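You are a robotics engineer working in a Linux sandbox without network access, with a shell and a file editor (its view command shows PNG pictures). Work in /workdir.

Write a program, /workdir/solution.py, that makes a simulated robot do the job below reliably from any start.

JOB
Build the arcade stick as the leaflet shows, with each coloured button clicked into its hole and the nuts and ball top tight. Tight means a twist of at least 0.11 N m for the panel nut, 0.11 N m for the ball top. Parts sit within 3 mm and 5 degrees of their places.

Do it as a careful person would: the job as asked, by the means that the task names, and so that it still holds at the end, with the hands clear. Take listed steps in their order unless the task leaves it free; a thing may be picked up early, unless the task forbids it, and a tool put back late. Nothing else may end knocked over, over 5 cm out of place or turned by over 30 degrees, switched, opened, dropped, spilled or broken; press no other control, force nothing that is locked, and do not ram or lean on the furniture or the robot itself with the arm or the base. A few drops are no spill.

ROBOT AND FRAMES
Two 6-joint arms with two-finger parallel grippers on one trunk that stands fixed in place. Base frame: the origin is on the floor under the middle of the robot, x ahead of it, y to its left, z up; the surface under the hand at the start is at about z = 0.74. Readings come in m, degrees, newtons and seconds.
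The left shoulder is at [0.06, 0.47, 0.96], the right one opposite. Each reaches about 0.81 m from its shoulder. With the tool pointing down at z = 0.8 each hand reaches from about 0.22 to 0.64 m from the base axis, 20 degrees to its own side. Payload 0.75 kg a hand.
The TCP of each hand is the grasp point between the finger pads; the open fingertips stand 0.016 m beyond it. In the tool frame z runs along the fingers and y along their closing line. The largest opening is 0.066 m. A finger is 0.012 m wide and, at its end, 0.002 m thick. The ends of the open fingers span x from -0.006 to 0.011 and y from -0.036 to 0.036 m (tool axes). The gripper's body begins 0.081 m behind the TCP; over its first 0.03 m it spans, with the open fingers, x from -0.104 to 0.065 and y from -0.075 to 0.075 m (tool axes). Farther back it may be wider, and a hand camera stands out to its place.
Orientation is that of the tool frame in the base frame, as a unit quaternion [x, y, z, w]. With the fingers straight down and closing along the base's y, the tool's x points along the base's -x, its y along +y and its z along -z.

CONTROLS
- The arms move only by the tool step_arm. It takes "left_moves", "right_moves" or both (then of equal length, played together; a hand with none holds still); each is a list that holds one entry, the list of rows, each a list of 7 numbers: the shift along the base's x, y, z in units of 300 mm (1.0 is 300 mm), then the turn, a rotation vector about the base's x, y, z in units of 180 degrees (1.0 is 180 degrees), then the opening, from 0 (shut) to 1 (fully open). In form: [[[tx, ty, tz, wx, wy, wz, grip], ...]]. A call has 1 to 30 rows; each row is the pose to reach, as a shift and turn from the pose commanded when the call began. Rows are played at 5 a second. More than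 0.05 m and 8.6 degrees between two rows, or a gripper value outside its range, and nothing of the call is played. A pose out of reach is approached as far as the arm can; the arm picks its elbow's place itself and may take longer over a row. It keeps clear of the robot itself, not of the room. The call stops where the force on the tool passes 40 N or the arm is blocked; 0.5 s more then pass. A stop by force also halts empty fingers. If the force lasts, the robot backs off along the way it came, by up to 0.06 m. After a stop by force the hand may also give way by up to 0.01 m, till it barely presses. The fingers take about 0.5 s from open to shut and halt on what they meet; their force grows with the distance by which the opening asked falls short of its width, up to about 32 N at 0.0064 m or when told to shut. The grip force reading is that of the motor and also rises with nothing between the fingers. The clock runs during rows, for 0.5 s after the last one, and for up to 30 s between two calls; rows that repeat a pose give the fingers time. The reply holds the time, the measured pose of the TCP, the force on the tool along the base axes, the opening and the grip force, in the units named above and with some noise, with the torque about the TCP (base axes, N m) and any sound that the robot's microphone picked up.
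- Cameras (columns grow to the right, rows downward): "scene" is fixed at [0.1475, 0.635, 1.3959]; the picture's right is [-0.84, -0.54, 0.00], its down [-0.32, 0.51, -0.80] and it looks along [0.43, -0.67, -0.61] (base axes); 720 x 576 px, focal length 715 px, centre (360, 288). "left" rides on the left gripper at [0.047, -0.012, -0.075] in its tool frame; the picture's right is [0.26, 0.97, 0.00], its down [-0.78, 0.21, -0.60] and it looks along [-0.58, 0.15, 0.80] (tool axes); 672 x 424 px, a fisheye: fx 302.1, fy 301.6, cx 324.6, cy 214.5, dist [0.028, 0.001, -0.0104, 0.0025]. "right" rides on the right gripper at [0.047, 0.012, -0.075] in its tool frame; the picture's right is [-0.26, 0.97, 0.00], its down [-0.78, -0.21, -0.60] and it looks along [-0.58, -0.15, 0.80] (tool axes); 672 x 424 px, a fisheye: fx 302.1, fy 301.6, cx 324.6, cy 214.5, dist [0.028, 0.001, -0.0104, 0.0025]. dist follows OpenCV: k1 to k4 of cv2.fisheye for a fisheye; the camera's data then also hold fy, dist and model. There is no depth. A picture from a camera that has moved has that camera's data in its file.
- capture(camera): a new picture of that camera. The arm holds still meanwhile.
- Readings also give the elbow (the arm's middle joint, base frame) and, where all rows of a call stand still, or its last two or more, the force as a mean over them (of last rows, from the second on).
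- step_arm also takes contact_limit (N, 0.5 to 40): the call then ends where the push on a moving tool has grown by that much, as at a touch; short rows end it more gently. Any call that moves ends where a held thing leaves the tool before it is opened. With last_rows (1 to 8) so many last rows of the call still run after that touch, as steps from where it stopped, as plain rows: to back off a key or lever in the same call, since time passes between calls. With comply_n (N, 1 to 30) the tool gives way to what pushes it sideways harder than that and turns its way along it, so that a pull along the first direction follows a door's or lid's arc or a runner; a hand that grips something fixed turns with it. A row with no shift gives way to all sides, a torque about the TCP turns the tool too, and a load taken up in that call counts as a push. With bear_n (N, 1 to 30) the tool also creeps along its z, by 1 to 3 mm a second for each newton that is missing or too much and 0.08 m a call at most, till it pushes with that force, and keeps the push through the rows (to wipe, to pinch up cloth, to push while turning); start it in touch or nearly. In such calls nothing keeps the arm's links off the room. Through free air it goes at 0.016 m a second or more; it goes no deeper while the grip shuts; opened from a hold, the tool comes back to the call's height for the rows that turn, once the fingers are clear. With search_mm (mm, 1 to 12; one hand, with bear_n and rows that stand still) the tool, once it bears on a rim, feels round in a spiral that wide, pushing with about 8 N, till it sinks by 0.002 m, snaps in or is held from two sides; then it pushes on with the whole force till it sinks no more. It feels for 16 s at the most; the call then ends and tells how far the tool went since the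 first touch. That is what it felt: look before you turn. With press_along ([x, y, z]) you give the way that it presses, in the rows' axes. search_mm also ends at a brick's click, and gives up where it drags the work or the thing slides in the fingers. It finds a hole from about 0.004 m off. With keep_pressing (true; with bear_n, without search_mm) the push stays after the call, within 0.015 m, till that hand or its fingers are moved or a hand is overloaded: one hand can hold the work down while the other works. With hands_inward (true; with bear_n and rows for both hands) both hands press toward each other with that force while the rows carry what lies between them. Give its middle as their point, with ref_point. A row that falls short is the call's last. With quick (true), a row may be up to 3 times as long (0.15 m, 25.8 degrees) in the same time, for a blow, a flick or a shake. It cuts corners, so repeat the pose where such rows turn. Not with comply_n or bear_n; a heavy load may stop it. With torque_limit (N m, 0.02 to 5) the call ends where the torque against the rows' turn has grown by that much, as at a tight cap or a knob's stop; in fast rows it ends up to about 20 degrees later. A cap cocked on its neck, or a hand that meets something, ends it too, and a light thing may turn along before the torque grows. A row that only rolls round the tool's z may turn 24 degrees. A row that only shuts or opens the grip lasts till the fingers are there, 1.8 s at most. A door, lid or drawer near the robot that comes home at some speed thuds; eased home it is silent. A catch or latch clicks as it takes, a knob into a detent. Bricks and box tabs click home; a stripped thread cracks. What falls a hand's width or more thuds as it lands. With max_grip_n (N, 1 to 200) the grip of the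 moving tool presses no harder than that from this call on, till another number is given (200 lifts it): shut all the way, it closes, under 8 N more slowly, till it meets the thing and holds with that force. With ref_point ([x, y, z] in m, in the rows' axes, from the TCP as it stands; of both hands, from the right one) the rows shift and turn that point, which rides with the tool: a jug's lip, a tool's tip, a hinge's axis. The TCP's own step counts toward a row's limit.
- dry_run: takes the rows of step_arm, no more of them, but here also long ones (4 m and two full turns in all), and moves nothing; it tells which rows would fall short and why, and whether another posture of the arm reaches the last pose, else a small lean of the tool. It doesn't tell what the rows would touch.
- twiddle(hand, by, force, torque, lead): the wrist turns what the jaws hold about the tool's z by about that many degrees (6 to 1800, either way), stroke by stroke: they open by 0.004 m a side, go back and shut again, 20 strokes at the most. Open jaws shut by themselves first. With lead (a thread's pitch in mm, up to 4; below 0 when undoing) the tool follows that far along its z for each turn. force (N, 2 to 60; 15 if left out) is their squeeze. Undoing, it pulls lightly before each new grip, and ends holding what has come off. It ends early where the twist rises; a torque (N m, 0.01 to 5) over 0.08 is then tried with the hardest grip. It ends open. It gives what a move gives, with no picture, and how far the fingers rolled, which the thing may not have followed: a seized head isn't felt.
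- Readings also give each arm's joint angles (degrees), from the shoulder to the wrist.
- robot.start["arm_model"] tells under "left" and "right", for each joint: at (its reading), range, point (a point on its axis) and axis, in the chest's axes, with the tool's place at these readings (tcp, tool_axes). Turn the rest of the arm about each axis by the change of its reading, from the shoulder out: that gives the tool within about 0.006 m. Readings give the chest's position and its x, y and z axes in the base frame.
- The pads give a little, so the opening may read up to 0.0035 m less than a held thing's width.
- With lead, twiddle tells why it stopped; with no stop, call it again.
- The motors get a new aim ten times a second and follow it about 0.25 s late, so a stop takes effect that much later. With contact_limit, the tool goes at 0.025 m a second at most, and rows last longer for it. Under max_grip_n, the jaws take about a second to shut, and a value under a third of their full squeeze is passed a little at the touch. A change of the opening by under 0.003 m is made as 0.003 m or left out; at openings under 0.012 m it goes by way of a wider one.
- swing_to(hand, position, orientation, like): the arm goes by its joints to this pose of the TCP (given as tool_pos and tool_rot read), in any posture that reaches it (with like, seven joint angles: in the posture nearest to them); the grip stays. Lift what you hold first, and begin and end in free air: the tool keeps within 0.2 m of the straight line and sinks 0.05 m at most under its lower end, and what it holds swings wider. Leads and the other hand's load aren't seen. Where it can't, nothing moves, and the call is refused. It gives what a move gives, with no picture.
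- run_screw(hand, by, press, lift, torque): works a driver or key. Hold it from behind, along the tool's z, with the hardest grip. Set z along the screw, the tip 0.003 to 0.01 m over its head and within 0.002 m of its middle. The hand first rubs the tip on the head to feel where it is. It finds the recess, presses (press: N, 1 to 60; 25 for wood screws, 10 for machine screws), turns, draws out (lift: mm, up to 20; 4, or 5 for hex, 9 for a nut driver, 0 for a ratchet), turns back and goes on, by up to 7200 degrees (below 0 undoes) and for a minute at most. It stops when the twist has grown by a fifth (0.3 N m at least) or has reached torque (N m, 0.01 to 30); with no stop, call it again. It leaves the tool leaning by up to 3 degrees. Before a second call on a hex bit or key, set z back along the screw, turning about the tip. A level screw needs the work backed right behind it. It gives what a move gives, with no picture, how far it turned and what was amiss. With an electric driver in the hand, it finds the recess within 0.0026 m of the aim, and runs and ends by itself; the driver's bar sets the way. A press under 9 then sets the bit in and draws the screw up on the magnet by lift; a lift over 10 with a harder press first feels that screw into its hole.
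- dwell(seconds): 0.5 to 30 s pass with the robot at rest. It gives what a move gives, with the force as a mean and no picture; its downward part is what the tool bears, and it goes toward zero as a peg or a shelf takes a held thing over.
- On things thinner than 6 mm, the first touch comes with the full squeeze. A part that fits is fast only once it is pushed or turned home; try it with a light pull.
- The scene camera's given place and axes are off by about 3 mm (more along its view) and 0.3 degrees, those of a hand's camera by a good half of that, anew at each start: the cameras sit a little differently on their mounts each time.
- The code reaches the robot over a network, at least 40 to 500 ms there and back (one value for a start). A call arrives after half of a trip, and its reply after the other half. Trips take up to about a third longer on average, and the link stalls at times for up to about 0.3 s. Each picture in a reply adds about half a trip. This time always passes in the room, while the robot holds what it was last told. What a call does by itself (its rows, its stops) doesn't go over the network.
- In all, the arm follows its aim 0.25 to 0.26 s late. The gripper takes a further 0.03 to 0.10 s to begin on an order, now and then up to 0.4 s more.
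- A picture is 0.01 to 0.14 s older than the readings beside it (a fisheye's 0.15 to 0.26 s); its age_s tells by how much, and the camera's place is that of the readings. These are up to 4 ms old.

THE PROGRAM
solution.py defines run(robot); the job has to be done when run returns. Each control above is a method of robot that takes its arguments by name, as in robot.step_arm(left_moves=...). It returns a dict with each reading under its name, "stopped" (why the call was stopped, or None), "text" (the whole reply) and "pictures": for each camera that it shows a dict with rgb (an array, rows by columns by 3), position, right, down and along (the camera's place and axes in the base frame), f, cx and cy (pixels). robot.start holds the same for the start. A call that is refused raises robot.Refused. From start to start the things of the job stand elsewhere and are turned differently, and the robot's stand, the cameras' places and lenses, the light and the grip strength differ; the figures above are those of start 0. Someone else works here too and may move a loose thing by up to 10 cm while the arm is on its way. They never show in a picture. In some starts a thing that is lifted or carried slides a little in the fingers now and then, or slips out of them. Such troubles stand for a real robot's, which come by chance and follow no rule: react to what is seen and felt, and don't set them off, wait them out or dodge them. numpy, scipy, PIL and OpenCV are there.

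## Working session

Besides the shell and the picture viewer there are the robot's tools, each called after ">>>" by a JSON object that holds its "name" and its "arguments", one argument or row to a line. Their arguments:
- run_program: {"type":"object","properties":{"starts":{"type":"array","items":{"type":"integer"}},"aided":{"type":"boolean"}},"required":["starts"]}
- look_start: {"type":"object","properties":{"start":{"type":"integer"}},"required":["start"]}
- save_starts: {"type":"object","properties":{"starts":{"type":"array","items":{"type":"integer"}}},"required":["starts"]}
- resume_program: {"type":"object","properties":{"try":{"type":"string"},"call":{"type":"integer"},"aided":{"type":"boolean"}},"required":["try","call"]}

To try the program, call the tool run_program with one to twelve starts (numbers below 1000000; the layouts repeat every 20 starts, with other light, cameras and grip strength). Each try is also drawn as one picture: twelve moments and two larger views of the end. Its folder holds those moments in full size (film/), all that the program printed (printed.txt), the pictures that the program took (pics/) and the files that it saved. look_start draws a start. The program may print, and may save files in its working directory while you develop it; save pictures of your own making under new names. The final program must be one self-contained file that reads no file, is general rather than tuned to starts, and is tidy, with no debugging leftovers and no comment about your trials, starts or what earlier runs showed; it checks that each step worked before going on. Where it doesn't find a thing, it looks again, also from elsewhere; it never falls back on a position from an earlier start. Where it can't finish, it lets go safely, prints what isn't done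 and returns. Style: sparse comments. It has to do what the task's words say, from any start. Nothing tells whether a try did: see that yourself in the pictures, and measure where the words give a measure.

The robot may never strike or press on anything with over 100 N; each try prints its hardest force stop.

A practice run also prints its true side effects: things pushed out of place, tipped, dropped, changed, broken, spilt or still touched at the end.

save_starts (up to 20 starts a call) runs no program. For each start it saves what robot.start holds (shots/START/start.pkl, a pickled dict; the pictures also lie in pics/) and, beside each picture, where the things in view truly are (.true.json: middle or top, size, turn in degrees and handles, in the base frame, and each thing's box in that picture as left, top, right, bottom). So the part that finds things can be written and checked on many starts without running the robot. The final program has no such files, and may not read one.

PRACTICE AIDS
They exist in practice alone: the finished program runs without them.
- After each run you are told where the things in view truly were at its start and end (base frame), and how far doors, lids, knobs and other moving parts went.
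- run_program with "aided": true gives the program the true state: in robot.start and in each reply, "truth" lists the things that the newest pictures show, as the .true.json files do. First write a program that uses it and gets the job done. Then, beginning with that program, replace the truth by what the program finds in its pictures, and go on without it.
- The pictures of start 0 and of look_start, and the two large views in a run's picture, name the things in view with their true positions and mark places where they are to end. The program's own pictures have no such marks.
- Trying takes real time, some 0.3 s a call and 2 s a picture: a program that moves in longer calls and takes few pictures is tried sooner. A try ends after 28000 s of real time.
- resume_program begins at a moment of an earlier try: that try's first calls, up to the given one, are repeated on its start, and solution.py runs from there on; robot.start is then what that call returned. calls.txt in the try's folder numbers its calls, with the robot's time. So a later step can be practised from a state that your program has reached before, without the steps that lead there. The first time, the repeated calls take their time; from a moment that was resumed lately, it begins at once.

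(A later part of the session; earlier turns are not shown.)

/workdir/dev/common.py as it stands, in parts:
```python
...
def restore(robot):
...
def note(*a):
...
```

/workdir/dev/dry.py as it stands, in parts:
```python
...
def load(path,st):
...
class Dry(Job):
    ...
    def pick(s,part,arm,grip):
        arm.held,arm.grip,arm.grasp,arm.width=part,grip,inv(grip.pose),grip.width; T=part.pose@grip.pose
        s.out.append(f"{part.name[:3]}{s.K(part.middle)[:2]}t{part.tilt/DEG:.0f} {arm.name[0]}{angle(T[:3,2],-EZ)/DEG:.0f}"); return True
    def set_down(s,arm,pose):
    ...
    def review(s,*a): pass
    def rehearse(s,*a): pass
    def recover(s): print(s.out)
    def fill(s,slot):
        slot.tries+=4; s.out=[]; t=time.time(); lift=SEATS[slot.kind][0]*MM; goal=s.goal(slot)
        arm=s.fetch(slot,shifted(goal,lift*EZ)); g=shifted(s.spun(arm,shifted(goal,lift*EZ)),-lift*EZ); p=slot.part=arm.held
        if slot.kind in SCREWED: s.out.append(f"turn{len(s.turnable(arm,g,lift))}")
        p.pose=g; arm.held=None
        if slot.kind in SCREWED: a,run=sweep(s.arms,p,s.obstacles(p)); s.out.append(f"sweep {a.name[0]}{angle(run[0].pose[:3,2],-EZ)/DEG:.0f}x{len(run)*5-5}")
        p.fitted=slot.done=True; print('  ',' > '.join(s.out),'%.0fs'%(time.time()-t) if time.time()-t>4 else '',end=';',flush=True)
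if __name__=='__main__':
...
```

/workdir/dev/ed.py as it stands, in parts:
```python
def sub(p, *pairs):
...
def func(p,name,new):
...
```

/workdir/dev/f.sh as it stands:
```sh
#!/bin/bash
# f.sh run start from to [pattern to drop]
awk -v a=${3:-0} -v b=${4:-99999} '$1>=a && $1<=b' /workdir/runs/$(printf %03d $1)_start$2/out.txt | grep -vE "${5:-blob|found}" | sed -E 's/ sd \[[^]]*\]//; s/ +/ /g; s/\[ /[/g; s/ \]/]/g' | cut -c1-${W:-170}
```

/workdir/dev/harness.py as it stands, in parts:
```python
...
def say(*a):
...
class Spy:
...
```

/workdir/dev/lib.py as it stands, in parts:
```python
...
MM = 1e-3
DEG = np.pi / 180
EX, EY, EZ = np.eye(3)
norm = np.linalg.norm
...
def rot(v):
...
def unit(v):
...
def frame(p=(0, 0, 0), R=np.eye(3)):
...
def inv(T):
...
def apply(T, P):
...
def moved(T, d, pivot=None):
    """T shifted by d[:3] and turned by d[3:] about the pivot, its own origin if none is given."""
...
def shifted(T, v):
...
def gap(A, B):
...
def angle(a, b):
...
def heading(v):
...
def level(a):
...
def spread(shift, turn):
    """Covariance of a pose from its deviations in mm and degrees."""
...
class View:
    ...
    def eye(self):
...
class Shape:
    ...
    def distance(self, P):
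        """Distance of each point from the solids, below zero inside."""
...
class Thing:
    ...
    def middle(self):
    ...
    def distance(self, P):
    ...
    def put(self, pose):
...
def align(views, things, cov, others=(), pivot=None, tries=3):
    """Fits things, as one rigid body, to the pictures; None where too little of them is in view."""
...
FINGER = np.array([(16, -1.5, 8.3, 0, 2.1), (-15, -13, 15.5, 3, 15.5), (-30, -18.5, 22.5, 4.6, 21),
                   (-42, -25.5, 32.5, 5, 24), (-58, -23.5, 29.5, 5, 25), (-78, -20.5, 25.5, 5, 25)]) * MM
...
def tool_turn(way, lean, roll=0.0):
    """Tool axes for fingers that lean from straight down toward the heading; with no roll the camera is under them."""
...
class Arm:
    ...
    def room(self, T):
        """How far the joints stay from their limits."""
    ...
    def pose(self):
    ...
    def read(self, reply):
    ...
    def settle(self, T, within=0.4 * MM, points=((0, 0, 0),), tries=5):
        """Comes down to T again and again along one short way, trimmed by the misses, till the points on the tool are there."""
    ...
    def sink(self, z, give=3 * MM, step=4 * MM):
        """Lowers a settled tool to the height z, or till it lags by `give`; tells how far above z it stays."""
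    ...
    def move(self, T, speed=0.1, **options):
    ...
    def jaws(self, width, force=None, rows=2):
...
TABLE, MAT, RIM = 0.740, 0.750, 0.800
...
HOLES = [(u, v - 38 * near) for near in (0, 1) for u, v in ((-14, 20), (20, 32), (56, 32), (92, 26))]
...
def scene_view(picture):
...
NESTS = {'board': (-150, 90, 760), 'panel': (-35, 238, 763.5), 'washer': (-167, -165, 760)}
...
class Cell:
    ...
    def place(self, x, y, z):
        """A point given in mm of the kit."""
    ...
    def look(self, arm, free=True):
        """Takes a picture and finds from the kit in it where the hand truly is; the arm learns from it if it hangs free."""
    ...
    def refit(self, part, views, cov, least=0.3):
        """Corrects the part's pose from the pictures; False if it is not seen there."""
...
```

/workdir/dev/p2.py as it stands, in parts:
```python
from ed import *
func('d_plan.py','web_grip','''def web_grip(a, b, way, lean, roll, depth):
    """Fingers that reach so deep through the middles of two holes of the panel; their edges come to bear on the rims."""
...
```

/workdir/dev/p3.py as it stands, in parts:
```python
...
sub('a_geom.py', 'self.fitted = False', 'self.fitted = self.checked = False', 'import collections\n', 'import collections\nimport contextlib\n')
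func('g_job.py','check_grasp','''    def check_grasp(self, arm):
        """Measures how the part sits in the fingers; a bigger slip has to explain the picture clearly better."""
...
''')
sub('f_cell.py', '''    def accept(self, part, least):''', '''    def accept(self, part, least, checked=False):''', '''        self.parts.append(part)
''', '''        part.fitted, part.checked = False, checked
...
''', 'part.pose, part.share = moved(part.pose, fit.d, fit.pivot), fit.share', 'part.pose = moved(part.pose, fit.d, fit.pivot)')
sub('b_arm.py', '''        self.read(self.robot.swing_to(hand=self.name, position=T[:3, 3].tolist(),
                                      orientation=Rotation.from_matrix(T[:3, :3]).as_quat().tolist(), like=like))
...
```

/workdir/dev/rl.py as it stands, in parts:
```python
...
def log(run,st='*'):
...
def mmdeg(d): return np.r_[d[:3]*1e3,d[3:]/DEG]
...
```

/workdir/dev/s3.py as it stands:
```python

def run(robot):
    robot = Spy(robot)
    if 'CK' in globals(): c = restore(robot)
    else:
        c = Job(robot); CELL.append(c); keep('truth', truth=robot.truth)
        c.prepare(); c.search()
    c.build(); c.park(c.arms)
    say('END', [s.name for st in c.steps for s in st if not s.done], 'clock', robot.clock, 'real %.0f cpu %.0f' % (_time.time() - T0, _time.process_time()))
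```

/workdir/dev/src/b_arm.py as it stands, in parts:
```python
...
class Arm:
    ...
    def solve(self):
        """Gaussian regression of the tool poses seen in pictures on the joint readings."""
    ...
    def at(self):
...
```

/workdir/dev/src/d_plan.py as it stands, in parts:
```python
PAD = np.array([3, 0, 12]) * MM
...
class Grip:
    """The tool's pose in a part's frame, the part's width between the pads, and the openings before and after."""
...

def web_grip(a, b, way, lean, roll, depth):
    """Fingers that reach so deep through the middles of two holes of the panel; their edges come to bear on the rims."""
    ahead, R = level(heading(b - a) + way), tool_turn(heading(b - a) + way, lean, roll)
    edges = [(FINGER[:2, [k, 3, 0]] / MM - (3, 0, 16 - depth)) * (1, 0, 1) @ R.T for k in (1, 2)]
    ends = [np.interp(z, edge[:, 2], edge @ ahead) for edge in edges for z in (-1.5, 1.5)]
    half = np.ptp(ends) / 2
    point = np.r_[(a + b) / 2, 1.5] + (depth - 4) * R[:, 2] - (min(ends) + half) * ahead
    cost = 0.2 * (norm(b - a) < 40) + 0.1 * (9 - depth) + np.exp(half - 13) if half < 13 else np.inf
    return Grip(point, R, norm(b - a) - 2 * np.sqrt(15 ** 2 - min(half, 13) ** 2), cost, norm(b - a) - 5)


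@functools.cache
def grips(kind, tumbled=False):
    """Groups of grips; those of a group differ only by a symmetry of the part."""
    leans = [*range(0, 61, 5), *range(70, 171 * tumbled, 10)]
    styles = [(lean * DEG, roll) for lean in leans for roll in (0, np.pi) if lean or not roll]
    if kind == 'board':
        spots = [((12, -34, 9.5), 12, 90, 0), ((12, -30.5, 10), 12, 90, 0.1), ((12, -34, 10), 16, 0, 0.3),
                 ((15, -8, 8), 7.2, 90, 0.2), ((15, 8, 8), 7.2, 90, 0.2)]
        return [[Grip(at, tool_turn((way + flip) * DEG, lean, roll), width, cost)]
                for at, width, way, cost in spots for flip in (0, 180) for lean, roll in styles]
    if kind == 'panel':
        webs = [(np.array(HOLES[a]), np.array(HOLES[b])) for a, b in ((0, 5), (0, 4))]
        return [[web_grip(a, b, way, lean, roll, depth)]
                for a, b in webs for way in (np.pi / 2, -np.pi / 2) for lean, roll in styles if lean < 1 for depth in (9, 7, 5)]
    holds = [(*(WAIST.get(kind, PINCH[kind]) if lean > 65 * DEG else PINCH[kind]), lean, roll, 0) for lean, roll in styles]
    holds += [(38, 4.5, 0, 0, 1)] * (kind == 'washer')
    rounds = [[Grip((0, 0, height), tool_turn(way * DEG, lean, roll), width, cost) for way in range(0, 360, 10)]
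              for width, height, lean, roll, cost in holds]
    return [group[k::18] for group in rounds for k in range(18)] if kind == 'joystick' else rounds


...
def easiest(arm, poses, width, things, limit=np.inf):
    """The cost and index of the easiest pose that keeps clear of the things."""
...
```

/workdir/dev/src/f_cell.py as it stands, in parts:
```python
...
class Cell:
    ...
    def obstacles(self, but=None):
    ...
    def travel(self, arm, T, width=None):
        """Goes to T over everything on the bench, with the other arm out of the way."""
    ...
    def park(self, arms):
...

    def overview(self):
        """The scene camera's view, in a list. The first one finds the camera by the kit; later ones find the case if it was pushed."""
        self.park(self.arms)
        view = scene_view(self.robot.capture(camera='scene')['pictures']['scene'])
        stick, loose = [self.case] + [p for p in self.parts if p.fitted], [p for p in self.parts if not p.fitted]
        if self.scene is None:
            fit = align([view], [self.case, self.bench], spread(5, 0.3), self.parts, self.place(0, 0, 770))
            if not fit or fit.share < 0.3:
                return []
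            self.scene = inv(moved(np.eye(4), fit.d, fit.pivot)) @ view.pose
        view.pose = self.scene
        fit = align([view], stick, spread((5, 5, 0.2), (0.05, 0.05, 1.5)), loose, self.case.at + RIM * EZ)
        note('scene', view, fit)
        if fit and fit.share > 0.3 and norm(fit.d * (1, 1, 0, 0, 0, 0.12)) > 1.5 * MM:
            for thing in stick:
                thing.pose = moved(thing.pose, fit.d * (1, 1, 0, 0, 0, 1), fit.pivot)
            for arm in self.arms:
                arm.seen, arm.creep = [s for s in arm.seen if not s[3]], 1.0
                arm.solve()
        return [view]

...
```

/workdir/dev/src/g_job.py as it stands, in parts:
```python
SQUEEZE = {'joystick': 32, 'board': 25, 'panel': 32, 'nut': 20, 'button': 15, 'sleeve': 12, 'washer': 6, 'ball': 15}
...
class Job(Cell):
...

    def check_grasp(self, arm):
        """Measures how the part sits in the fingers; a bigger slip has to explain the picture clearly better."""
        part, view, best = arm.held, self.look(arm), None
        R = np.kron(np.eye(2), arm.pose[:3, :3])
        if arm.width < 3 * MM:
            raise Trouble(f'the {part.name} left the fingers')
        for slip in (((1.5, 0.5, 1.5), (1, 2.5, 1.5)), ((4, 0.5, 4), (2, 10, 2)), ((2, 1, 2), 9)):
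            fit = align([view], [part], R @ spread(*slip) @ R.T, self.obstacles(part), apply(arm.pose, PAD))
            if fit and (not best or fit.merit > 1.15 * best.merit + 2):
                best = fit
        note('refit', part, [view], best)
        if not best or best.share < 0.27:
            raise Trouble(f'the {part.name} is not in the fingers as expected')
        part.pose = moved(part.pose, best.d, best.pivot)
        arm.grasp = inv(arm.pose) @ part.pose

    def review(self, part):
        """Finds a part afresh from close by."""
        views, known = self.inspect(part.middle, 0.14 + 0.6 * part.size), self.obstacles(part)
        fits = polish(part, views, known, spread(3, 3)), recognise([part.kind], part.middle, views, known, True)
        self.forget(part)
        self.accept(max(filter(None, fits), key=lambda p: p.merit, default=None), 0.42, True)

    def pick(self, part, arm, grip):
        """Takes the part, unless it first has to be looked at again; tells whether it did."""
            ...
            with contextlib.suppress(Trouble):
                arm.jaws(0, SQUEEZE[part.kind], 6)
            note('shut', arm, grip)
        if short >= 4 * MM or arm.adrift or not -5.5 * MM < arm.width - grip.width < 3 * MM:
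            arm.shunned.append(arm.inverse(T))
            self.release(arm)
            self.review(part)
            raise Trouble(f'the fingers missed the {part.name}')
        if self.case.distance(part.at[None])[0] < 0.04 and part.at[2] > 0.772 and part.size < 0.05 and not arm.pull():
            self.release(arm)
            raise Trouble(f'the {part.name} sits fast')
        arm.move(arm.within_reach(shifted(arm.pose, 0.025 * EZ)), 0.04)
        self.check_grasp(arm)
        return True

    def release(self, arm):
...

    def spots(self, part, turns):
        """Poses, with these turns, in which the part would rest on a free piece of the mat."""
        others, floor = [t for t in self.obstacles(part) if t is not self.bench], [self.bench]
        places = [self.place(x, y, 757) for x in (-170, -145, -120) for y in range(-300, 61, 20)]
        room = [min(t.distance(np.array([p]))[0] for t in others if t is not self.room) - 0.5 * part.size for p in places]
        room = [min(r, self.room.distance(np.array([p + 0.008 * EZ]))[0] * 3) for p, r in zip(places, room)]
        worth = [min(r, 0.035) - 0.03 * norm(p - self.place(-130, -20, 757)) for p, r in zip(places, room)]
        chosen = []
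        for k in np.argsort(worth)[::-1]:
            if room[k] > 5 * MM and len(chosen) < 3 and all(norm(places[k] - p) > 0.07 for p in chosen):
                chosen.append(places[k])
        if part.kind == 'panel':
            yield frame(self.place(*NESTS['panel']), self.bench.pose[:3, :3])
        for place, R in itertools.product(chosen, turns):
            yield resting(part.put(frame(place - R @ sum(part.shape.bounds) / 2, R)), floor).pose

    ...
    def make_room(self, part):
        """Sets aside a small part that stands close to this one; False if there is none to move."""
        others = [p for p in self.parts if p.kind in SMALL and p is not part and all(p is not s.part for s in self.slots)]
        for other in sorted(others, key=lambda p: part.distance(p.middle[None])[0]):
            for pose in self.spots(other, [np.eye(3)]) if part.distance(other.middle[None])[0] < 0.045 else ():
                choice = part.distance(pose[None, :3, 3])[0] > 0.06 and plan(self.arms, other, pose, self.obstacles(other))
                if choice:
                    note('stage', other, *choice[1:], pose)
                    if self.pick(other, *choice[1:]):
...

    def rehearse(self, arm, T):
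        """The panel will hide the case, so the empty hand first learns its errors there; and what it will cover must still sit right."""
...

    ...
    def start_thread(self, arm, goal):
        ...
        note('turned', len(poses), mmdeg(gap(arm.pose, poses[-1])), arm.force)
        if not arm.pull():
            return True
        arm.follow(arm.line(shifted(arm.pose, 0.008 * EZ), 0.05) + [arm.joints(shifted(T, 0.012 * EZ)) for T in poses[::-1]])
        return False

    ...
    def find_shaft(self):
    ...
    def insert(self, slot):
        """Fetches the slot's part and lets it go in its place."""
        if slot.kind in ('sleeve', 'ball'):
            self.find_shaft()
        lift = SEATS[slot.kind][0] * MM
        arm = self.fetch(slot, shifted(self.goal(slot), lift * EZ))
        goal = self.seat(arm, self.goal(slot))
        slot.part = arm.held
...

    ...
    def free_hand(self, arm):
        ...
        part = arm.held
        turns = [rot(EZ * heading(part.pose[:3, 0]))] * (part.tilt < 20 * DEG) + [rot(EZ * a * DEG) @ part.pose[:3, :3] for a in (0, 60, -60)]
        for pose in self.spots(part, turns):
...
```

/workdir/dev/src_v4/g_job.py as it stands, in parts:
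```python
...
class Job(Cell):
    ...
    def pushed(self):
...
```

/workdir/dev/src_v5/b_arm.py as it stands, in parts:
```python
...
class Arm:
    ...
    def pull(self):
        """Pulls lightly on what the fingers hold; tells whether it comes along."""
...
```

```bash
cd /workdir/dev; for s in 4 9 13 3 17 7 12; do echo == $s; n=$(grep -E "SLOT panel" ../runs/037_start$s/out.txt | head -1 | cut -d' ' -f1); W=150 ./f.sh 37 $s $n $((n+60)) "blob|found|settle|sink|look|truth" | grep -vE "nut" | head -14; done; echo == 0;  W=150 ./f.sh 37 0 280 400 "blob|found|settle|sink|truth"
```

```text
== 4
246 refit board [0.45 0.01 0.39 -0.21 -0.16 0.26] n 213 sh 0.63 -> [-47.54 -30.01 764.39]
246 sits [0.46 -0.01 0.39 -0.21 -0.16 0.26]
246 SLOT panel [0. 0.] clock 565.4 real 443 cpu 82 mem 596
246 PLAN panel [-35.3 237.8 765.4] t0 s0.77 left cost 1.60 lean 35
255 refit panel [0.12 0.02 0.81 -0.12 -0.01 -0.02] n 425 sh 0.85 -> [-35.17 237.85 764.67]
259 at pick err [0.35 -1.12 -0.15 -0.35 -0.01 0.03] -0.00015070561359775692
260 shut width 17.1 of 20.8 33.6
262 refit panel [1.14 0.55 0.61 10.44 -1.11 -0.07] n 264 sh 0.76 -> [-34.98 239.12 783.56]
262 TROUBLE the panel cannot be set down the way it is held
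== 9
191 refit board [0. -0.29 0.08 -0.08 -0.77 -0.05] n 219 sh 0.68 -> [-47.92 -30.29 764.08]
191 sits [0.08 -0.29 0.08 -0.08 -0.77 -0.05]
191 SLOT panel [0. 0.] clock 380.1 real 278 cpu 36 mem 380
191 PLAN panel [-35. 238.3 765.] t0 s0.80 left cost 1.63 lean 35
200 refit panel [1.02 -0.49 1.18 -0.08 -0.18 0.05] n 430 sh 0.84 -> [-33.99 237.78 764.73]
205 at pick err [-0.48 -0.32 0.41 0.2 0.18 -0.13] 0.00041049998895437145
206 shut width 17.1 of 20.8 32.0
208 refit panel [0.54 1.53 1.42 10.72 -2.57 -0.65] n 275 sh 0.78 -> [-34.07 239.03 784.12]
208 TROUBLE the panel cannot be set down the way it is held
== 13
231 refit board [-0.28 -0.18 0.29 -0.05 -0.01 0.33] n 219 sh 0.63 -> [-48.28 -30.18 764.29]
231 sits [-0.28 -0.18 0.29 -0.05 -0.01 0.33]
231 SLOT panel [0. 0.] clock 571.0 real 385 cpu 51 mem 375
231 PLAN panel [-35.4 237.8 765.4] t0 s0.78 left cost 1.61 lean 35
239 refit panel [0.48 -0.13 0.11 -0.13 -0.06 -0.13] n 403 sh 0.84 -> [-34.92 237.63 764.06]
244 at pick err [-0.07 -0.93 0.04 -0.02 0.21 -0.1] 3.556991658204556e-05
245 shut width 17.4 of 20.8 21.2
247 refit panel [0.81 1.15 1.04 12.85 -1.11 0.07] n 266 sh 0.77 -> [-34.8 238.34 783.5]
247 TROUBLE the panel cannot be set down the way it is held
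== 3
233 refit board [0.05 -0.34 0.44 -0.1 -0.16 0.22] n 217 sh 0.62 -> [-47.93 -30.35 764.44]
233 sits [0.07 -0.35 0.44 -0.1 -0.16 0.22]
233 SLOT panel [0. 0.] clock 498.2 real 422 cpu 78 mem 390
233 PLAN panel [-35.6 237.5 765.1] t0 s0.82 left cost 0.95 lean 30
241 refit panel [1.54 0.85 0.52 -0.03 -0.17 0.11] n 442 sh 0.84 -> [-34.01 238.36 764.17]
245 at pick err [-0.8 -0.58 0.45 -0.31 -0.05 0.03] 0.00044518152513850495
246 shut width 16.0 of 19.6 33.2
248 refit panel [-0.45 -0.13 1.42 0.27 -0.32 -0.48] n 246 sh 0.83 -> [-34.59 235.59 787.68]
251 refit panel [0.8 -0.37 0.45 -3.72 -5.5 -0.33] n 270 sh 0.77 -> [-1.13 0.23 862.66]
260 refit panel [0.03 -0.15 0.07 -0.62 -0.55 -0.07] n 261 sh 0.82 -> [0.29 0.01 817.55]
260 seat 0 off 0.89 [0.29 0.02 17.55 -0.51 -0.9 -0.29]
269 refit panel [0.44 -0.82 0.31 0.06 0.12 0.15] n 427 sh 0.77 -> [0.43 -0.82 800.31]
269 sits [0.44 -0.81 0.31 0.06 0.12 0.15]
279 at pick err [0.09 0.26 -0.26 0.24 0.23 0.15] -0.0002616548613036951
== 17
292 refit board [0.31 -0.15 0.24 0.02 -0.26 -0.1] n 219 sh 0.63 -> [-47.66 -30.15 764.24]
292 sits [0.34 -0.15 0.24 0.02 -0.26 -0.1]
292 SLOT panel [0. 0.] clock 716.7 real 470 cpu 70 mem 389
292 PLAN panel [-35.4 238.4 765.6] t0 s0.77 left cost 0.92 lean 30
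300 refit panel [0.29 -0.36 0.09 -0.05 -0.08 -0.27] n 438 sh 0.86 -> [-35.08 238.05 764.15]
306 at pick err [-1.97 1.37 0.33 0.18 0.53 -0.14] 0.0003311570095545502
307 shut width 16.3 of 19.6 26.6
309 refit panel [-1.54 2.06 0.76 0.44 0.25 -0.63] n 253 sh 0.81 -> [-37.19 239.67 786.85]
312 refit panel [0.29 0.1 -0.07 -0.82 -1.54 -0.13] n 264 sh 0.76 -> [-0.26 1.15 861.71]
327 refit panel [-0.06 -0.21 0.15 -0.26 -0.59 -0.08] n 247 sh 0.81 -> [0.04 -1.07 819.91]
327 seat 0 off 1.63 [0.04 -1.07 19.91 -0.66 -0.88 -0.36]
333 seat 0 off 0.24 [0.14 -0.12 17.11 0.1 -0.3 -0.02]
344 refit panel [0.53 -0.41 0.3 -0.07 0.03 -0.04] n 431 sh 0.82 -> [0.53 -0.41 800.3]
344 sits [0.53 -0.41 0.3 -0.07 0.03 -0.04]
== 7
224 refit board [0.43 -0.54 0.87 -0.35 -0.68 0.38] n 223 sh 0.52 -> [-47.5 -30.57 764.87]
224 sits [0.5 -0.58 0.87 -0.35 -0.68 0.38]
224 SLOT panel [0. 0.] clock 508.7 real 407 cpu 68 mem 384
224 PLAN panel [-35.6 237.8 765.2] t0 s0.82 left cost 0.54 lean 20
232 refit panel [0.49 0.51 0.42 -0.02 0.05 0.04] n 412 sh 0.85 -> [-35.12 238.32 764.08]
237 at pick err [-0.77 -0.18 -0.92 0.08 0.17 -0.33] -0.0009242909957243306
238 shut width 15.2 of 18.0 22.0
240 refit panel [-0.57 0.34 0.55 0.09 -0.26 -0.95] n 260 sh 0.78 -> [-34.9 237.12 788.94]
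243 refit panel [-0.21 -0.28 0.05 -2.48 -0.32 -0.05] n 263 sh 0.82 -> [-1.06 1.29 865.13]
253 refit panel [0.1 -0.02 0.07 -0.14 -0.13 0.04] n 252 sh 0.82 -> [-0.25 -0.38 818.04]
253 seat 0 off 0.58 [-0.25 -0.38 18.04 0. -0.04 -0.06]
265 refit panel [-0.19 -0.87 0.15 -0.01 0.16 0.03] n 394 sh 0.76 -> [-0.2 -0.87 800.15]
265 sits [-0.2 -0.87 0.15 -0.01 0.16 0.03]
274 at pick err [-0.18 0.47 -0.27 -0.19 -0. -0.08] -0.00026561125852109235
== 12
236 refit board [0.42 -0.17 0.43 -0.25 -0.41 0.14] n 201 sh 0.65 -> [-47.54 -30.2 764.43]
236 sits [0.46 -0.2 0.43 -0.25 -0.41 0.14]
236 SLOT panel [0. 0.] clock 506.2 real 379 cpu 51 mem 371
236 PLAN panel [-35.2 238. 765.5] t0 s0.82 left cost 1.14 lean 30
244 refit panel [0.17 -0.15 0.06 -0.04 -0.07 -0.09] n 404 sh 0.85 -> [-34.98 237.87 764.08]
248 at pick err [-0.16 -0.09 0.4 0.05 0.07 0.01] 0.00039662752893954156
249 shut width 16.3 of 19.6 33.4
251 refit panel [0.39 0.58 0.94 0.73 -1.17 -0.65] n 247 sh 0.82 -> [-36.1 238.52 785.83]
254 refit panel [-0.04 0.02 0.02 -0.43 -0.38 -0.14] n 245 sh 0.77 -> [-0.67 1.25 860.48]
265 refit panel [0.11 -0.07 0.07 -0.3 -0.44 -0.07] n 231 sh 0.80 -> [0.33 -0.06 817.12]
265 seat 0 off 0.36 [0.33 -0.06 17.12 -0.26 -0.53 -0.01]
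275 refit panel [0.78 0.19 0.14 0.06 0.09 0.04] n 410 sh 0.84 -> [0.78 0.19 800.14]
275 sits [0.78 0.19 0.14 0.06 0.09 0.04]
284 at pick err [-0.31 0.98 -0.24 0.24 0.11 -0.] -0.00023596781437829062
== 0
280 look left [-0.11 71.59 850.56] innov [0.26 -0.03 -0.01 0.07 0.09 0.03] n 393 sh 0.64 
280 refit joystick [0.04 -0. -0.15 -0.47 0.07 -0.34] n 354 sh 0.60 -> [1.98 69.16 776.9]
280 seat 2 off 0.64 [-0.02 -0.84 18.9 -0.41 0.06 -0.42]
281 seat 2 off 0.18 [0.15 -0.3 18.81 -0.12 -0.14 0.04]
294 look left [-1.04 69.96 864.07] innov [-0.49 -0.15 0.16 0.05 -0.07 0.14] n 350 sh 0.72 
294 refit joystick [1.47 -1.16 -0.74 0.35 -0.61 0.02] n 210 sh 0.68 -> [3.93 69.1 757.26]
294 sits [1.94 -0.89 -0.74 0.35 -0.61 0.02]
294 SLOT board [-48. -30.] clock 686.9 real 516 cpu 116 mem 604
294 PLAN board [-149.4 90.5 765.6] t0 s0.63 right cost 3.80 lean 30
300 look right [-137.75 56.83 806.1] innov [0.78 -0.02 0.54 0.01 -0.19 -0.12] n 228 sh 0.66 
300 refit board [-0.86 -0.7 0.26 0.07 -0.08 -0.23] n 205 sh 0.55 -> [-150.22 89.8 760.04]
303 at pick err [-0.38 -0.57 0.01 -0.11 -0.05 -0.34] 1.1783067631498945e-05
304 shut width 10.9 of 12.0 22.7
306 look right [-138.69 54.89 804.95] innov [0.03 0.27 0.11 -0. -0.01 0.03] n 227 sh 0.65 
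306 refit board [-0.34 -1.09 0.36 6.68 0.48 -0.78] n 146 sh 0.44 -> [-150.22 89.53 787.25]
306 TROUBLE the board cannot be set down the way it is held
```

```bash
cd /workdir/dev; python3 - <<'E'
from ed import *
func('d_plan.py','web_grip','''
def web_grip(a, b, way, lean, roll, depth):
    """Fingers that reach so deep through the middles of two holes of the panel; their edges come to bear on the rims."""
    ahead, R = level(heading(b - a) + way), tool_turn(heading(b - a) + way, lean, roll)
    corners = (FINGER[[1, 0, 0, 1], :][range(4), (1, 1, 2, 2), None] * EX + FINGER[[1, 0, 0, 1], :1] * EZ - PAD) @ R.T / MM
    outline = np.linspace(corners[:-1], corners[1:], 200).reshape(-1, 3)
    height = 3 - depth - corners[:, 2].min()
    ends = outline[np.abs(outline[:, 2] + height - 1.5) < 1.5] @ ahead
    half = min(np.ptp(ends) / 2, 14)
    grip = Grip(np.r_[(a + b) / 2, height] - (ends.min() + half) * ahead, R, norm(b - a) - 2 * np.sqrt(15 ** 2 - half ** 2), 0, norm(b - a) - 5)
    grip.half = half
    return grip
''')
sub('g_job.py',"[rot(EZ * heading(part.pose[:3, 0]))] * (part.tilt < 20 * DEG) +","[rot(EZ * heading(part.pose[:3, 0]))] * int(part.tilt < 20 * DEG) +")
s=open('s3.py').read()
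open('s3.py','w').write('''
def run(robot):
    try: run_(robot)
    except Exception:
        import traceback; say('CRASH', traceback.format_exc()); print('crash')
'''+s.replace('def run(','def run_('))
E
grep -n "\* (.*[<>=]" src/*.py | grep "\] \* (" | cut -c1-200
cat > x3.py <<'E'

def run(robot):
    robot = Spy(robot); c = restore(robot); arm = c.left
    part = [p for p in c.parts if p.kind == 'panel'][0]
    a, b = np.array(HOLES[0]), np.array(HOLES[5])
    for lean, roll, depth, force in VARIANTS:
        g = web_grip(a, b, np.pi / 2, lean * DEG, roll * DEG, depth); SQUEEZE['panel'] = force
        try:
            part.checked = True
            T = part.pose @ g.pose
            if arm.room(T) < 0: say('RES unreachable', lean, roll, depth); continue
            if not c.pick(part, arm, g): part = [p for p in c.parts if p.kind == 'panel'][0]; continue
            out = [mmdeg(gap(inv(arm.grasp), g.pose))]; w = [arm.width]
            P = arm.pose
            for k in range(2):
                arm.move(shifted(P, (0, -.03, .03)), .1); arm.move(P, .1); arm.jaws(0, rows=12); c.check_grasp(arm); out.append(mmdeg(gap(inv(arm.grasp), g.pose))); w.append(arm.width)
            e = unit(np.r_[b - a, 0]); f = np.cross(EZ, e)
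            say('RES', lean, roll, depth, force, 'half %.1f w %.1f' % (g.half, g.width * 1e3), np.array(w) * 1e3, *[np.array([o[2], o[3:] @ e, o[3:] @ f]).round(1) for o in out])
            goal = frame(c.place(*NESTS['panel']), c.bench.pose[:3, :3])
            arm.settle(shifted(goal @ inv(arm.grasp), 6 * MM * EZ), 2 * MM, [PAD], 2)
            arm.sink((goal @ inv(arm.grasp))[2, 3] - MM, 2 * MM, 2 * MM)
            c.release(arm); part.pose = goal
        except Trouble as t:
            say('RES', lean, roll, depth, force, 'TROUBLE', t)
            if arm.held: c.release(arm)
            part = [p for p in c.parts if p.kind == 'panel'][0]
            part.pose = frame(c.place(*NESTS['panel']), c.bench.pose[:3, :3])
        c.refit(part, [c.look(arm)], spread((3, 3, 0.3), (0.3, 0.3, 3)), 0.4)
VARIANTS = [(35,0,12,32),(35,0,8,32),(35,0,6,32),(35,0,4.5,32),(35,180,6,32),(35,0,8,12),(45,0,8,32),(45,0,6,32),(45,0,4.5,32),(45,180,5,32),(45,0,6,12),(50,0,5,32),(30,0,8,32),(35,180,12,32)]
E
CK=037_start4/ck_246.pkl ./mk.sh common.py x3.py; python3 - <<'E'
from rl import *
for lean in (20,30,35,45):
  for roll in (0,180):
    print(lean,roll,[(d,round(g.half,1),round(g.width*1e3,1)) for d in (12,8,6,4.5) for g in [web_grip(np.array(HOLES[0]),np.array(HOLES[5]),np.pi/2,lean*DEG,roll*DEG,d)]])
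import pickle
for st,n in ((4,259),(9,205),(13,244),(3,245),(17,306),(7,237),(12,248)):
    f=open(f'/workdir/runs/037_start{st}/log.pkl','rb')
    while 1:
        tag,k,kw=pickle.load(f)
        if tag=='call' and k==n: print(st,kw['reply']['left_joint angles']); break
E
```

```text
src/d_plan.py:72:    holds += [(38, 4.5, 0, 0, 1)] * (kind == 'washer')
src/g_job.py:195:        for slot in self.slots[:2] * (self.slots[2].tries > 1):
20 0 [(12, np.float64(8.5), np.float64(18.1)), (8, np.float64(7.2), np.float64(16.5)), (6, np.float64(6.5), np.float64(15.8)), (4.5, np.float64(6.0), np.float64(15.3))]
20 180 [(12, np.float64(9.3), np.float64(19.3)), (8, np.float64(7.9), np.float64(17.3)), (6, np.float64(7.1), np.float64(16.4)), (4.5, np.float64(6.5), np.float64(15.8))]
30 0 [(12, np.float64(9.5), np.float64(19.5)), (8, np.float64(7.9), np.float64(17.4)), (6, np.float64(7.0), np.float64(16.3)), (4.5, np.float64(6.0), np.float64(15.3))]
30 180 [(12, np.float64(10.8), np.float64(22.1)), (8, np.float64(9.0), np.float64(18.8)), (6, np.float64(7.8), np.float64(17.2)), (4.5, np.float64(6.6), np.float64(15.8))]
35 0 [(12, np.float64(10.2), np.float64(20.8)), (8, np.float64(8.4), np.float64(18.0)), (6, np.float64(7.3), np.float64(16.6)), (4.5, np.float64(5.7), np.float64(15.1))]
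35 180 [(12, np.float64(12.0), np.float64(24.8)), (8, np.float64(9.8), np.float64(20.0)), (6, np.float64(8.3), np.float64(17.8)), (4.5, np.float64(6.4), np.float64(15.7))]
45 0 [(12, np.float64(12.5), np.float64(26.4)), (8, np.float64(9.8), np.float64(20.2)), (6, np.float64(7.7), np.float64(17.1)), (4.5, np.float64(5.8), np.float64(15.2))]
45 180 [(12, 14, np.float64(32.0)), (8, np.float64(12.1), np.float64(25.2)), (6, np.float64(9.5), np.float64(19.6)), (4.5, np.float64(7.1), np.float64(16.4))]
4 [40.3, 49.3, 0.0, 75.7, -41.3, 63.9, 115.0]
9 [47.8, 49.1, 0.0, 76.9, -38.5, 67.7, 120.9]
13 [39.3, 48.6, 0.0, 77.3, -38.6, 62.6, 114.4]
3 [40.0, 42.2, 0.0, 88.6, -33.5, 59.7, 114.2]
17 [41.4, 41.2, 0.0, 90.3, -34.9, 57.2, 116.1]
7 [41.9, 34.2, 0.0, 101.5, -25.9, 49.2, 111.7]
12 [51.7, 40.8, 0.0, 91.2, -33.4, 57.3, 121.3]resume at call 246
```

>>> {"name": "resume_program", "arguments": {
  "try": "037_start4",
  "call": 246
}}

```text
start 4: the program ran to its end; ended at 1157 s after 293 calls; force stops 0; side effects: none; picture: runs/038_start4/film.png
truly, at the start (base frame, m): encoder board middle [0.4, 0.08, 0.766], turned -90.0 degrees; joystick unit middle [0.311, 0.085, 0.788], turned 103.0 degrees; top panel middle [0.515, 0.228, 0.765], turned 0.0 degrees; shaft sleeve middle [0.408, -0.115, 0.768], turned -48.0 degrees; dust washer middle [0.383, -0.175, 0.761], turned -90.0 degrees; panel nut middle [0.457, -0.158, 0.756], turned -86.0 degrees; panel nut middle [0.447, -0.209, 0.756], turned -90.0 degrees; panel nut middle [0.39, -0.309, 0.756], turned -171.0 degrees; panel nut middle [0.447, -0.315, 0.756], turned -90.0 degrees; blue arcade button middle [0.62, -0.396, 0.755], turned -33.0 degrees; red arcade button middle [0.509, -0.246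, 0.765], turned -90.0 degrees; yellow arcade button middle [0.531, -0.376, 0.755], turned 159.0 degrees; white arcade button middle [0.563, -0.376, 0.755], turned -67.0 degrees; white arcade button middle [0.445, -0.27, 0.765], turned -157.0 degrees; yellow arcade button middle [0.561, -0.192, 0.765], turned -90.0 degrees; blue arcade button middle [0.613, -0.192, 0.765], turned -90.0 degrees
truly, at the end (base frame, m): encoder board middle [0.503, -0.04, 0.77], turned -90.0 degrees; joystick unit middle [0.553, 0.059, 0.801], turned -90.0 degrees; top panel middle [0.515, 0.228, 0.765], turned 0.0 degrees; shaft sleeve middle [0.408, -0.115, 0.768], turned -48.0 degrees; dust washer middle [0.383, -0.175, 0.761], turned -90.0 degrees; panel nut middle [0.457, -0.158, 0.756], turned -86.0 degrees; panel nut middle [0.447, -0.209, 0.756], turned -90.0 degrees; panel nut middle [0.39, -0.309, 0.756], turned -171.0 degrees; panel nut middle [0.447, -0.315, 0.756], turned -90.0 degrees; blue arcade button middle [0.62, -0.396, 0.755], turned -33.0 degrees; red arcade button middle [0.509, -0.246, 0.765], turned -90.0 degrees; yellow arcade button middle [0.531, -0.376, 0.755], turned 159.0 degrees; white arcade button middle [0.563, -0.376, 0.755], turned -67.0 degrees; white arcade button middle [0.445, -0.27, 0.765], turned -157.0 degrees; yellow arcade button middle [0.561, -0.192, 0.765], turned -90.0 degrees; blue arcade button middle [0.613, -0.192, 0.765], turned -90.0 degrees
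```

```bash
cd /workdir/dev; grep -E "RES|at pick" ../runs/038_start4/out.txt | sed -E 's/ +/ /g; s/\[ /[/g' | cut -c1-170
```

```text
257 at pick err [-0.54 -0.32 -0.06 -0.09 0.21 0.13] -5.84089530327736e-05
268 RES 35 0 12 32 half 10.2 w 20.8 [15.7 15.5 15.2] [-0.2 -8.9 -4.3] [-0.1 -9.8 -4.4] [0.1 -12.3 -3.7]
284 at pick err [-0.24 -0.49 -0.1 -0.3 -0.06 0.02] -0.00010086718705915043
295 RES 35 0 8 32 half 8.4 w 18.0 [16.5 16.5 16.5] [-0.3 -0.5 -0.2] [-0.2 -0.9 -0.2] [-0.1 -1.2 -0.2]
309 at pick err [0.14 -0.25 -0.1 0.06 0.07 -0.24] -9.669070781215261e-05
320 RES 35 0 6 32 half 7.3 w 16.6 [13.8 13.6 13.6] [1.4 0.5 0.7] [1.4 0.6 0.6] [1.5 0.6 0.6]
333 at pick err [0.27 -0.67 -0.75 -0.13 -0.16 -0.18] -0.0007466539556857388
344 RES 35 0 4.5 32 half 5.7 w 15.1 [13.6 13.4 13.4] [0.1 0.3 0.2] [0.2 0.4 0.3] [0.2 0.6 0.4]
360 at pick err [1.05 -0.57 -1. -0.13 -0.09 -0.06] -0.0010012399663675842
371 RES 35 180 6 32 half 8.3 w 17.8 [12.8 12.6 12.6] [4. -4.5 -5.2] [4.1 -4.7 -5.4] [4.2 -4.8 -5.6]
387 at pick err [-0.11 -0.61 0.48 -0.26 -0.06 0.36] 0.00048472820329870103
389 RES 35 0 8 12 TROUBLE the left hand did not get through: stopped in row 6 (left hand): the held thing left the tool; the commanded pose is now the measured one
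399 at pick err [-0.53 0.34 0.48 -0.21 0.08 0.04] 0.0004835537617796648
412 RES 45 0 8 32 TROUBLE the fingers missed the panel
420 at pick err [-1.04 0.57 -0.14 0.13 -0.05 0.21] -0.00014493190398290334
424 RES 45 0 6 32 TROUBLE the left hand did not get through: stopped in row 3 (left hand): the held thing left the tool; the commanded pose is now the measured one
436 at pick err [-0.75 -0.03 -0.43 0.16 0.2 0.04] -0.0004328086997433811
440 RES 45 0 4.5 32 TROUBLE the left hand did not get through: stopped in row 4 (left hand): the held thing left the tool; the commanded pose is now the measured one
466 at pick err [-0.07 0.69 -0.46 0.13 0.03 -0.18] -0.0004621115024164846
468 RES 45 0 6 12 TROUBLE the left hand did not get through: stopped in row 4 (left hand): the held thing left the tool; the commanded pose is now the measured one
494 at pick err [-0.61 0.66 -0.89 0.44 0.19 -0.25] -0.0008934441991115261
505 RES 30 0 8 32 half 7.9 w 17.4 [16.2 15.7 15.7] [-1.4 -0.4 0.2] [-1.5 -4.7 4.3] [-1.5 -6.2 5.8]
521 at pick err [-0.67 -0.6 0.19 0.06 0.4 -0.3 ] 0.00019498808502038667
532 RES 35 180 12 32 half 12.0 w 24.8 [17. 16.2 16.2] [0.6 -11.5 5. ] [1.1 -14.7 5. ] [1.1 -14.5 4.6]
```

```bash
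cd /workdir/dev; rm -rf src_v6; cp -r src src_v6; python3 - <<'E'
from ed import *
func('d_plan.py','web_grip','''
def web_grip(a, b, way, lean, roll, depth):
    """Fingers that reach so deep into two holes of the panel. Their edges bear on the rims; slanted ones lever the panel out."""
    ahead, R = level(heading(b - a) + way), tool_turn(heading(b - a) + way, lean, roll)
    corners = np.array([(FINGER[row, side], 0, FINGER[row, 0]) - PAD for row, side in ((1, 1), (0, 1), (0, 2), (1, 2))]) @ R.T / MM
    outline = np.linspace(corners[:-1], corners[1:], 200).reshape(-1, 3)
    height = 3 - depth - corners[:, 2].min()
    ends = outline[np.abs(outline[:, 2] + height - 1.5) < 1.5] @ ahead
    half = min(np.ptp(ends) / 2, 14)
    lever = half / 15 * np.tan(max(angle(corners[0] - corners[1], EZ), angle(corners[3] - corners[2], EZ)))
    cost = 0.2 * (norm(b - a) < 40) + 0.12 * (10 - depth) + 25 * max(lever - 0.25, 0) ** 2 if lever < 0.6 else np.inf
    point = np.r_[(a + b) / 2, height] - (ends.min() + half) * ahead
    return Grip(point, R, norm(b - a) - 2 * np.sqrt(15 ** 2 - half ** 2), cost, norm(b - a) - 5)
''')
sub('d_plan.py',"for lean, roll in styles if lean < 1 for depth in (9, 7, 5)]","for lean, roll in styles if lean < 0.7 for depth in (10, 8, 6)]")
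sub('g_job.py',"""    def spots(self, part, turns):
        \"\"\"Poses, with these turns, in which the part would rest on a free piece of the mat.\"\"\"
        others, floor = [t for t in self.obstacles(part) if t is not self.bench], [self.bench]
""","""    def spots(self, part, turns, *avoid):
        \"\"\"Poses, with these turns, in which the part would rest on a free piece of the mat.\"\"\"
        others, floor = [t for t in (*self.obstacles(part), *avoid) if t is not self.bench], [self.bench]
""",
"self.spots(other, [np.eye(3)]) if part.distance(other.middle[None])[0] < 0.045 else ():","self.spots(other, [np.eye(3)], part) if part.distance(other.middle[None])[0] < 0.042 else ():",
"part.distance(pose[None, :3, 3])[0] > 0.06 and","part.distance(pose[None, :3, 3])[0] > 0.05 and",
"""    def rehearse(self, arm, T):""","""    def draw_case(self, arm):
        \"\"\"Slides a far case toward the arm, which holds the panel safely only with little lean; by 40 mm at most in all.\"\"\"
        way = (arm.shoulder - self.case.at) * (1, 1, 0)
        shift = unit(way) * min(norm(way) - 0.64, 0.04 - norm(self.case.at - self.bench.at))
        if shift @ unit(way) < 0.02:
            return
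        there = self.case.put(shifted(self.case.pose, shift))
        for _ in range(5):
            if not self.make_room(there):
                break
        if any(there.distance(apply(p.pose, p.shape.skin)).min() < 3 * MM for p in self.parts if not p.fitted):
            return
        holds = [Grip((-76, -50 * arm.side, 789), tool_turn(arm.side * np.pi / 2, lean * DEG, roll), 3.8, opening=18)
                 for lean in range(0, 46, 5) for roll in (0, np.pi)]
        k = easiest(arm, [self.case.pose @ hold.pose for hold in holds], holds[0].open, self.obstacles())[1]
        if k is None:
            return
        T, arm.grip = self.case.pose @ holds[k].pose, holds[k]
        self.travel(arm, shifted(T, 0.035 * EZ), arm.grip.open)
        self.look(arm)
        arm.settle(shifted(T, 0.02 * EZ), MM, [PAD], 3)
        if arm.sink(T[2, 3], step=7 * MM) < 4 * MM:
            arm.jaws(0, 25, 6)
            start = arm.at
            arm.move(shifted(arm.pose, shift), 0.02, free=False)
            note('drawn', shift * 1e3, (arm.at - start) * 1e3, arm.force)
            self.shift_stick(np.r_[arm.at - start, 0, 0, 0], start)
            arm.move(arm.pose, free=False)
        self.release(arm)
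        self.overview()

    def rehearse(self, arm, T):""",
"""        if slot.kind in ('sleeve', 'ball'):
            self.find_shaft()
""","""        if slot.kind in ('sleeve', 'ball'):
            self.find_shaft()
        if slot.kind == 'panel':
            self.draw_case(self.left)
""",
"""part.size < 0.05 and not arm.pull():""","""part.size < 0.05 and not self.comes_along(arm):""",
"""        if not arm.pull():
            return True
""","""        if not self.comes_along(arm):
            return True
""",
"""    def review(self, part):""","""    def comes_along(self, arm):
        \"\"\"Pulls lightly on the held part; tells whether the hand rises and the part is seen to rise with it.\"\"\"
        start, before = arm.pose, arm.held.at[2]
        for height in (5 * MM, 8 * MM):
            arm.move(shifted(start, height * EZ), 0.02, free=False)
            note('pull', (arm.at - start[:3, 3]) * 1e3, arm.force)
            if arm.at[2] - start[2, 3] > 3.5 * MM:
                self.check_grasp(arm, False)
                return arm.held.at[2] - before > 2 * MM
        arm.move(start, 0.02, free=False)
        return False

    def review(self, part):""",
"def check_grasp(self, arm):","def check_grasp(self, arm, free=True):",
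"part, view, best = arm.held, self.look(arm), None","part, view, best = arm.held, self.look(arm, free), None")
func('b_arm.py','pull','')
func('f_cell.py','overview','''
    def shift_stick(self, d, pivot):
        """Notes that the case, with all that is in it, has slid; what the arms learnt from it since it first moved is void."""
        for thing in [self.case] + [p for p in self.parts if p.fitted]:
            thing.pose = moved(thing.pose, d * (1, 1, 0, 0, 0, 1), pivot)
        for arm in self.arms:
            arm.seen, arm.creep = [s for s in arm.seen if not s[3]], 1.0
            arm.solve()

    def overview(self):
        """The scene camera's view, in a list. The first one finds the camera by the kit; later ones find the case if it was pushed."""
        self.park(self.arms)
        view = scene_view(self.robot.capture(camera='scene')['pictures']['scene'])
        stick, loose = [self.case] + [p for p in self.parts if p.fitted], [p for p in self.parts if not p.fitted]
        if self.scene is None:
            fit = align([view], [self.case, self.bench], spread(5, 0.3), self.parts, self.place(0, 0, 770))
            if not fit or fit.share < 0.3:
                return []
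            self.scene = inv(moved(np.eye(4), fit.d, fit.pivot)) @ view.pose
        view.pose = self.scene
        fit = align([view], stick, spread((5, 5, 0.2), (0.05, 0.05, 2.5)), loose, self.case.at + RIM * EZ)
        note('scene', view, fit)
        if fit and fit.share > 0.3 and norm(fit.d * (1, 1, 0, 0, 0, 0.12)) > 1.5 * MM:
            self.shift_stick(fit.d, fit.pivot)
        return [view]
''')
s=open('dry.py').read()
s=s.replace("    def rehearse(s,*a): pass\n","""    def rehearse(s,*a): pass
    def release(s,*a): pass
""").replace("t=time.time(); lift=","t=time.time()\n        if slot.kind=='panel':\n            a=s.left; way=(a.shoulder-s.case.at)*(1,1,0); L=min(norm(way)-.64,.04)\n            if L>.02:\n                a.settle=a.jaws=a.move=lambda *x,**k:0; a.sink=lambda *x,**k:1; s.draw_case(a); s.out.append('drawn lean %.0f'%(angle(a.grip.pose[:3,2],-EZ)/DEG)); s.shift_stick(np.r_[L*unit(way),0,0,0],s.case.at)\n        lift=")
s=s.replace("{angle(T[:3,2],-EZ)/DEG:.0f}\"); return True","{angle(T[:3,2],-EZ)/DEG:.0f}\"+(f' w{grip.width*1e3:.1f} c{grip.cost:.2f}' if part.kind=='panel' else '')); return True")
open('dry.py','w').write(s)
E
./mk.sh common.py s3.py; grep -n "free=" src/f_cell.py; python3 dry.py "[(37,0),(37,4),(37,9),(37,12),(37,3),(37,7)]"; python3 t70.py 37 0 encoder | tail -3
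```

```text
73:    def look(self, arm, free=True):

== 0
   joy[-229  -13]t12 l42 ;   boa[-149   90]t0 r30 ;   red[-112  -86]t0 r10 > drawn lean 30 > pan[-35 238]t0 l30 w16.3 c1.36 ;   nut[ -94 -185]t0 r15 > turn13 > sweep r5x170 ;   nut[-105 -286]t0 r40 > turn13 > sweep r40x70 ;   nut[-156 -264]t0 r0 > nut[-170  -80]t0 l30 > turn13 > sweep l0x180 4s;   nut[-100 -381]t5 r3 > nut[-170  -80]t0 l30 > turn13 > sweep l30x70 ;   blu[  64 -291]t0 r50 ;   red[-170  -20]t0 l45 ;   yel[  11 -182]t0 r35 ;   whi[ -41 -182]t0 r30 ;   whi[-148 -385]t0 r40 ;   yel[-173 -312]t0 r35 ;   blu[  74 -368]t0 r30 ;   red[ -41 -236]t0 r20 ;   sle[-153   51]t84 l15 > sle[-170  -20]t85 l30 > sle[-170  -20]t0 l25 17s;   was[-167 -165]t0 r60 ;   bal[   4 -365]t0 r10 > bal[-170  -20]t0 l25 > turn13 > sweep l25x100 ;
== 4
   joy[-240   95]t13 l14 ;   boa[-150   90]t0 r20 ;   drawn lean 20 > pan[-35 238]t0 l20 w17.2 c0.21 ;   nut[ -93 -148]t0 r5 > turn13 > sweep r0x180 ;   nut[-103 -199]t0 r25 > turn13 > sweep r25x90 ;   nut[-160 -300]t0 r45 > turn12 > sweep l0x180 ;   nut[-103 -306]t0 r0 > nut[-170  -20]t0 l20 > turn13 > sweep l20x110 4s;   blu[  64 -182]t0 r35 ;   red[ -41 -237]t0 r35 ;   yel[  11 -182]t0 r25 ;   whi[-105 -260]t0 r20 ;   whi[  13 -366]t0 r30 ;   yel[ -19 -366]t82 r42 > yel[-170  -20]t0 r25 ;   blu[  71 -387]t180 r40 > blu[-170 -280]t82 r42 > blu[-170  -20]t0 r20 11s;   red[  11 -290]t0 r15 ;   sle[-142 -105]t0 l35 ;   was[-167 -165]t0 r45 ;   bal[-154 -367]t0 r50 > turn12 > sweep l15x140 ;
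== 9
   joy[-163  -48]t0 r25 ;   boa[-149   90]t0 r10 ;   drawn lean 20 > pan[-35 238]t0 l20 w17.2 c0.21 ;   nut[-102 -194]t0 r0 > turn13 > sweep r0x180 ;   nut[-103 -305]t0 r10 > turn13 > sweep r10x180 ;   nut[ -54 -369]t0 r25 > turn13 > sweep l0x180 ;   nut[  59 -373]t0 r50 > turn7 > sweep l15x120 ;   blu[  63 -291]t0 r20 ;   red[ -41 -236]t0 r15 ;   yel[  11 -236]t0 r10 ;   whi[  63 -236]t0 r5 ;   whi[ -94 -240]t0 r15 ;   yel[-139 -366]t0 r10 ;   blu[   3 -366]t0 r5 ;   red[-165 -289]t0 r0 ;   sle[  69 -148]t0 r30 ;   was[-167 -165]t0 r30 ;   bal[-166 -239]t0 r30 > turn13 > sweep l10x140 ;
== 12
   joy[-225  -21]t17 l5 ;   boa[-150   90]t0 r5 ;   nut[-110 -110]t0 r0 > drawn lean 10 > pan[-35 238]t0 l20 w17.2 c0.21 ;   nut[-145  -20]t0 r0 > turn13 > sweep r0x180 ;   nut[ -86 -248]t0 r5 > turn13 > sweep r10x180 ;   nut[-150 -231]t0 r20 > turn13 > sweep l0x180 ;   nut[ -28 -377]t0 r40 > turn13 > sweep l10x130 ;   blu[  63 -290]t0 r15 ;   red[  11 -290]t0 r10 ;   yel[  62 -150]t0 r10 ;   whi[ -42 -182]t0 r0 ;   whi[  63 -236]t0 r10 ;   yel[-162 -287]t0 r5 ;   blu[ -38 -325]t0 r0 ;   red[-116 -361]t0 r0 ;   sle[-129 -158]t0 r20 ;   was[-167 -165]t0 r20 ;   bal[  27 -353]t0 r25 > turn13 > sweep l5x160 ;
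== 3
   joy[-231  -19]t33 l16 > joy[-145  -20]t0 l15 10s;   boa[-149   90]t0 r15 ;   pan[-36 238]t0 l25 w16.0 c0.75 ;   nut[ -74 -203]t0 r0 > turn13 > sweep r0x180 ;   nut[-103 -199]t0 r20 > turn13 > sweep r15x110 ;   nut[-117 -297]t0 r35 > turn13 > sweep l0x180 ;   nut[-159 -290]t0 r0 > nut[-145  -20]t0 l20 > turn13 > sweep l20x110 ;   blu[-114 -244]t0 r30 ;   red[  11 -291]t0 r25 ;   yel[  11 -182]t0 r20 ;   whi[  63 -236]t0 r15 ;   whi[-168 -222]t0 r20 ;   yel[  11 -236]t0 r20 ;   blu[ -13 -351]t0 r10 ;   red[-154 -362]t82 r37 > red[-145  -20]t0 r10 ;   sle[-137 -101]t0 l25 ;   was[-168 -165]t0 r35 ;   bal[  42 -370]t0 r40 > turn13 > sweep l15x140 ;
== 7
   joy[-191  -67]t0 l10 ;   boa[-149   90]t0 r15 ;   pan[-36 238]t0 l15 w17.1 c0.01 ;   nut[-117  -96]t0 r0 > turn13 > sweep r0x180 ;   nut[-103 -146]t0 r10 > turn9 > sweep r15x150 ;   nut[-134 -300]t0 r30 > turn13 > sweep l0x180 ;   nut[  48 -338]t41 r32 > nut[-145  -20]t0 l10 > turn9 > sweep l15x150 6s;   blu[-135 -230]t0 r20 ;   red[ -41 -236]t0 r15 ;   yel[  11 -182]t0 r10 ;   whi[ -41 -182]t0 r5 ;   whi[  63 -237]t0 r15 ;   yel[  11 -236]t0 r10 ;   blu[ -72 -344]t9 r7 ;   red[  -3 -361]t0 r0 ;   sle[ -71 -139]t0 r30 ;   was[-167 -165]t0 r30 ;   bal[-172 -376]t0 r30 > turn13 > sweep l0x180 ;0 [('encoder board', [0.45, 0.08, 0.766], -90.0, 0)]
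304 [('encoder board', [0.45, 0.079, 0.769], -91.0, 7)]
305 [('encoder board', [0.45, 0.079, 0.793], -91.0, 7)]
```

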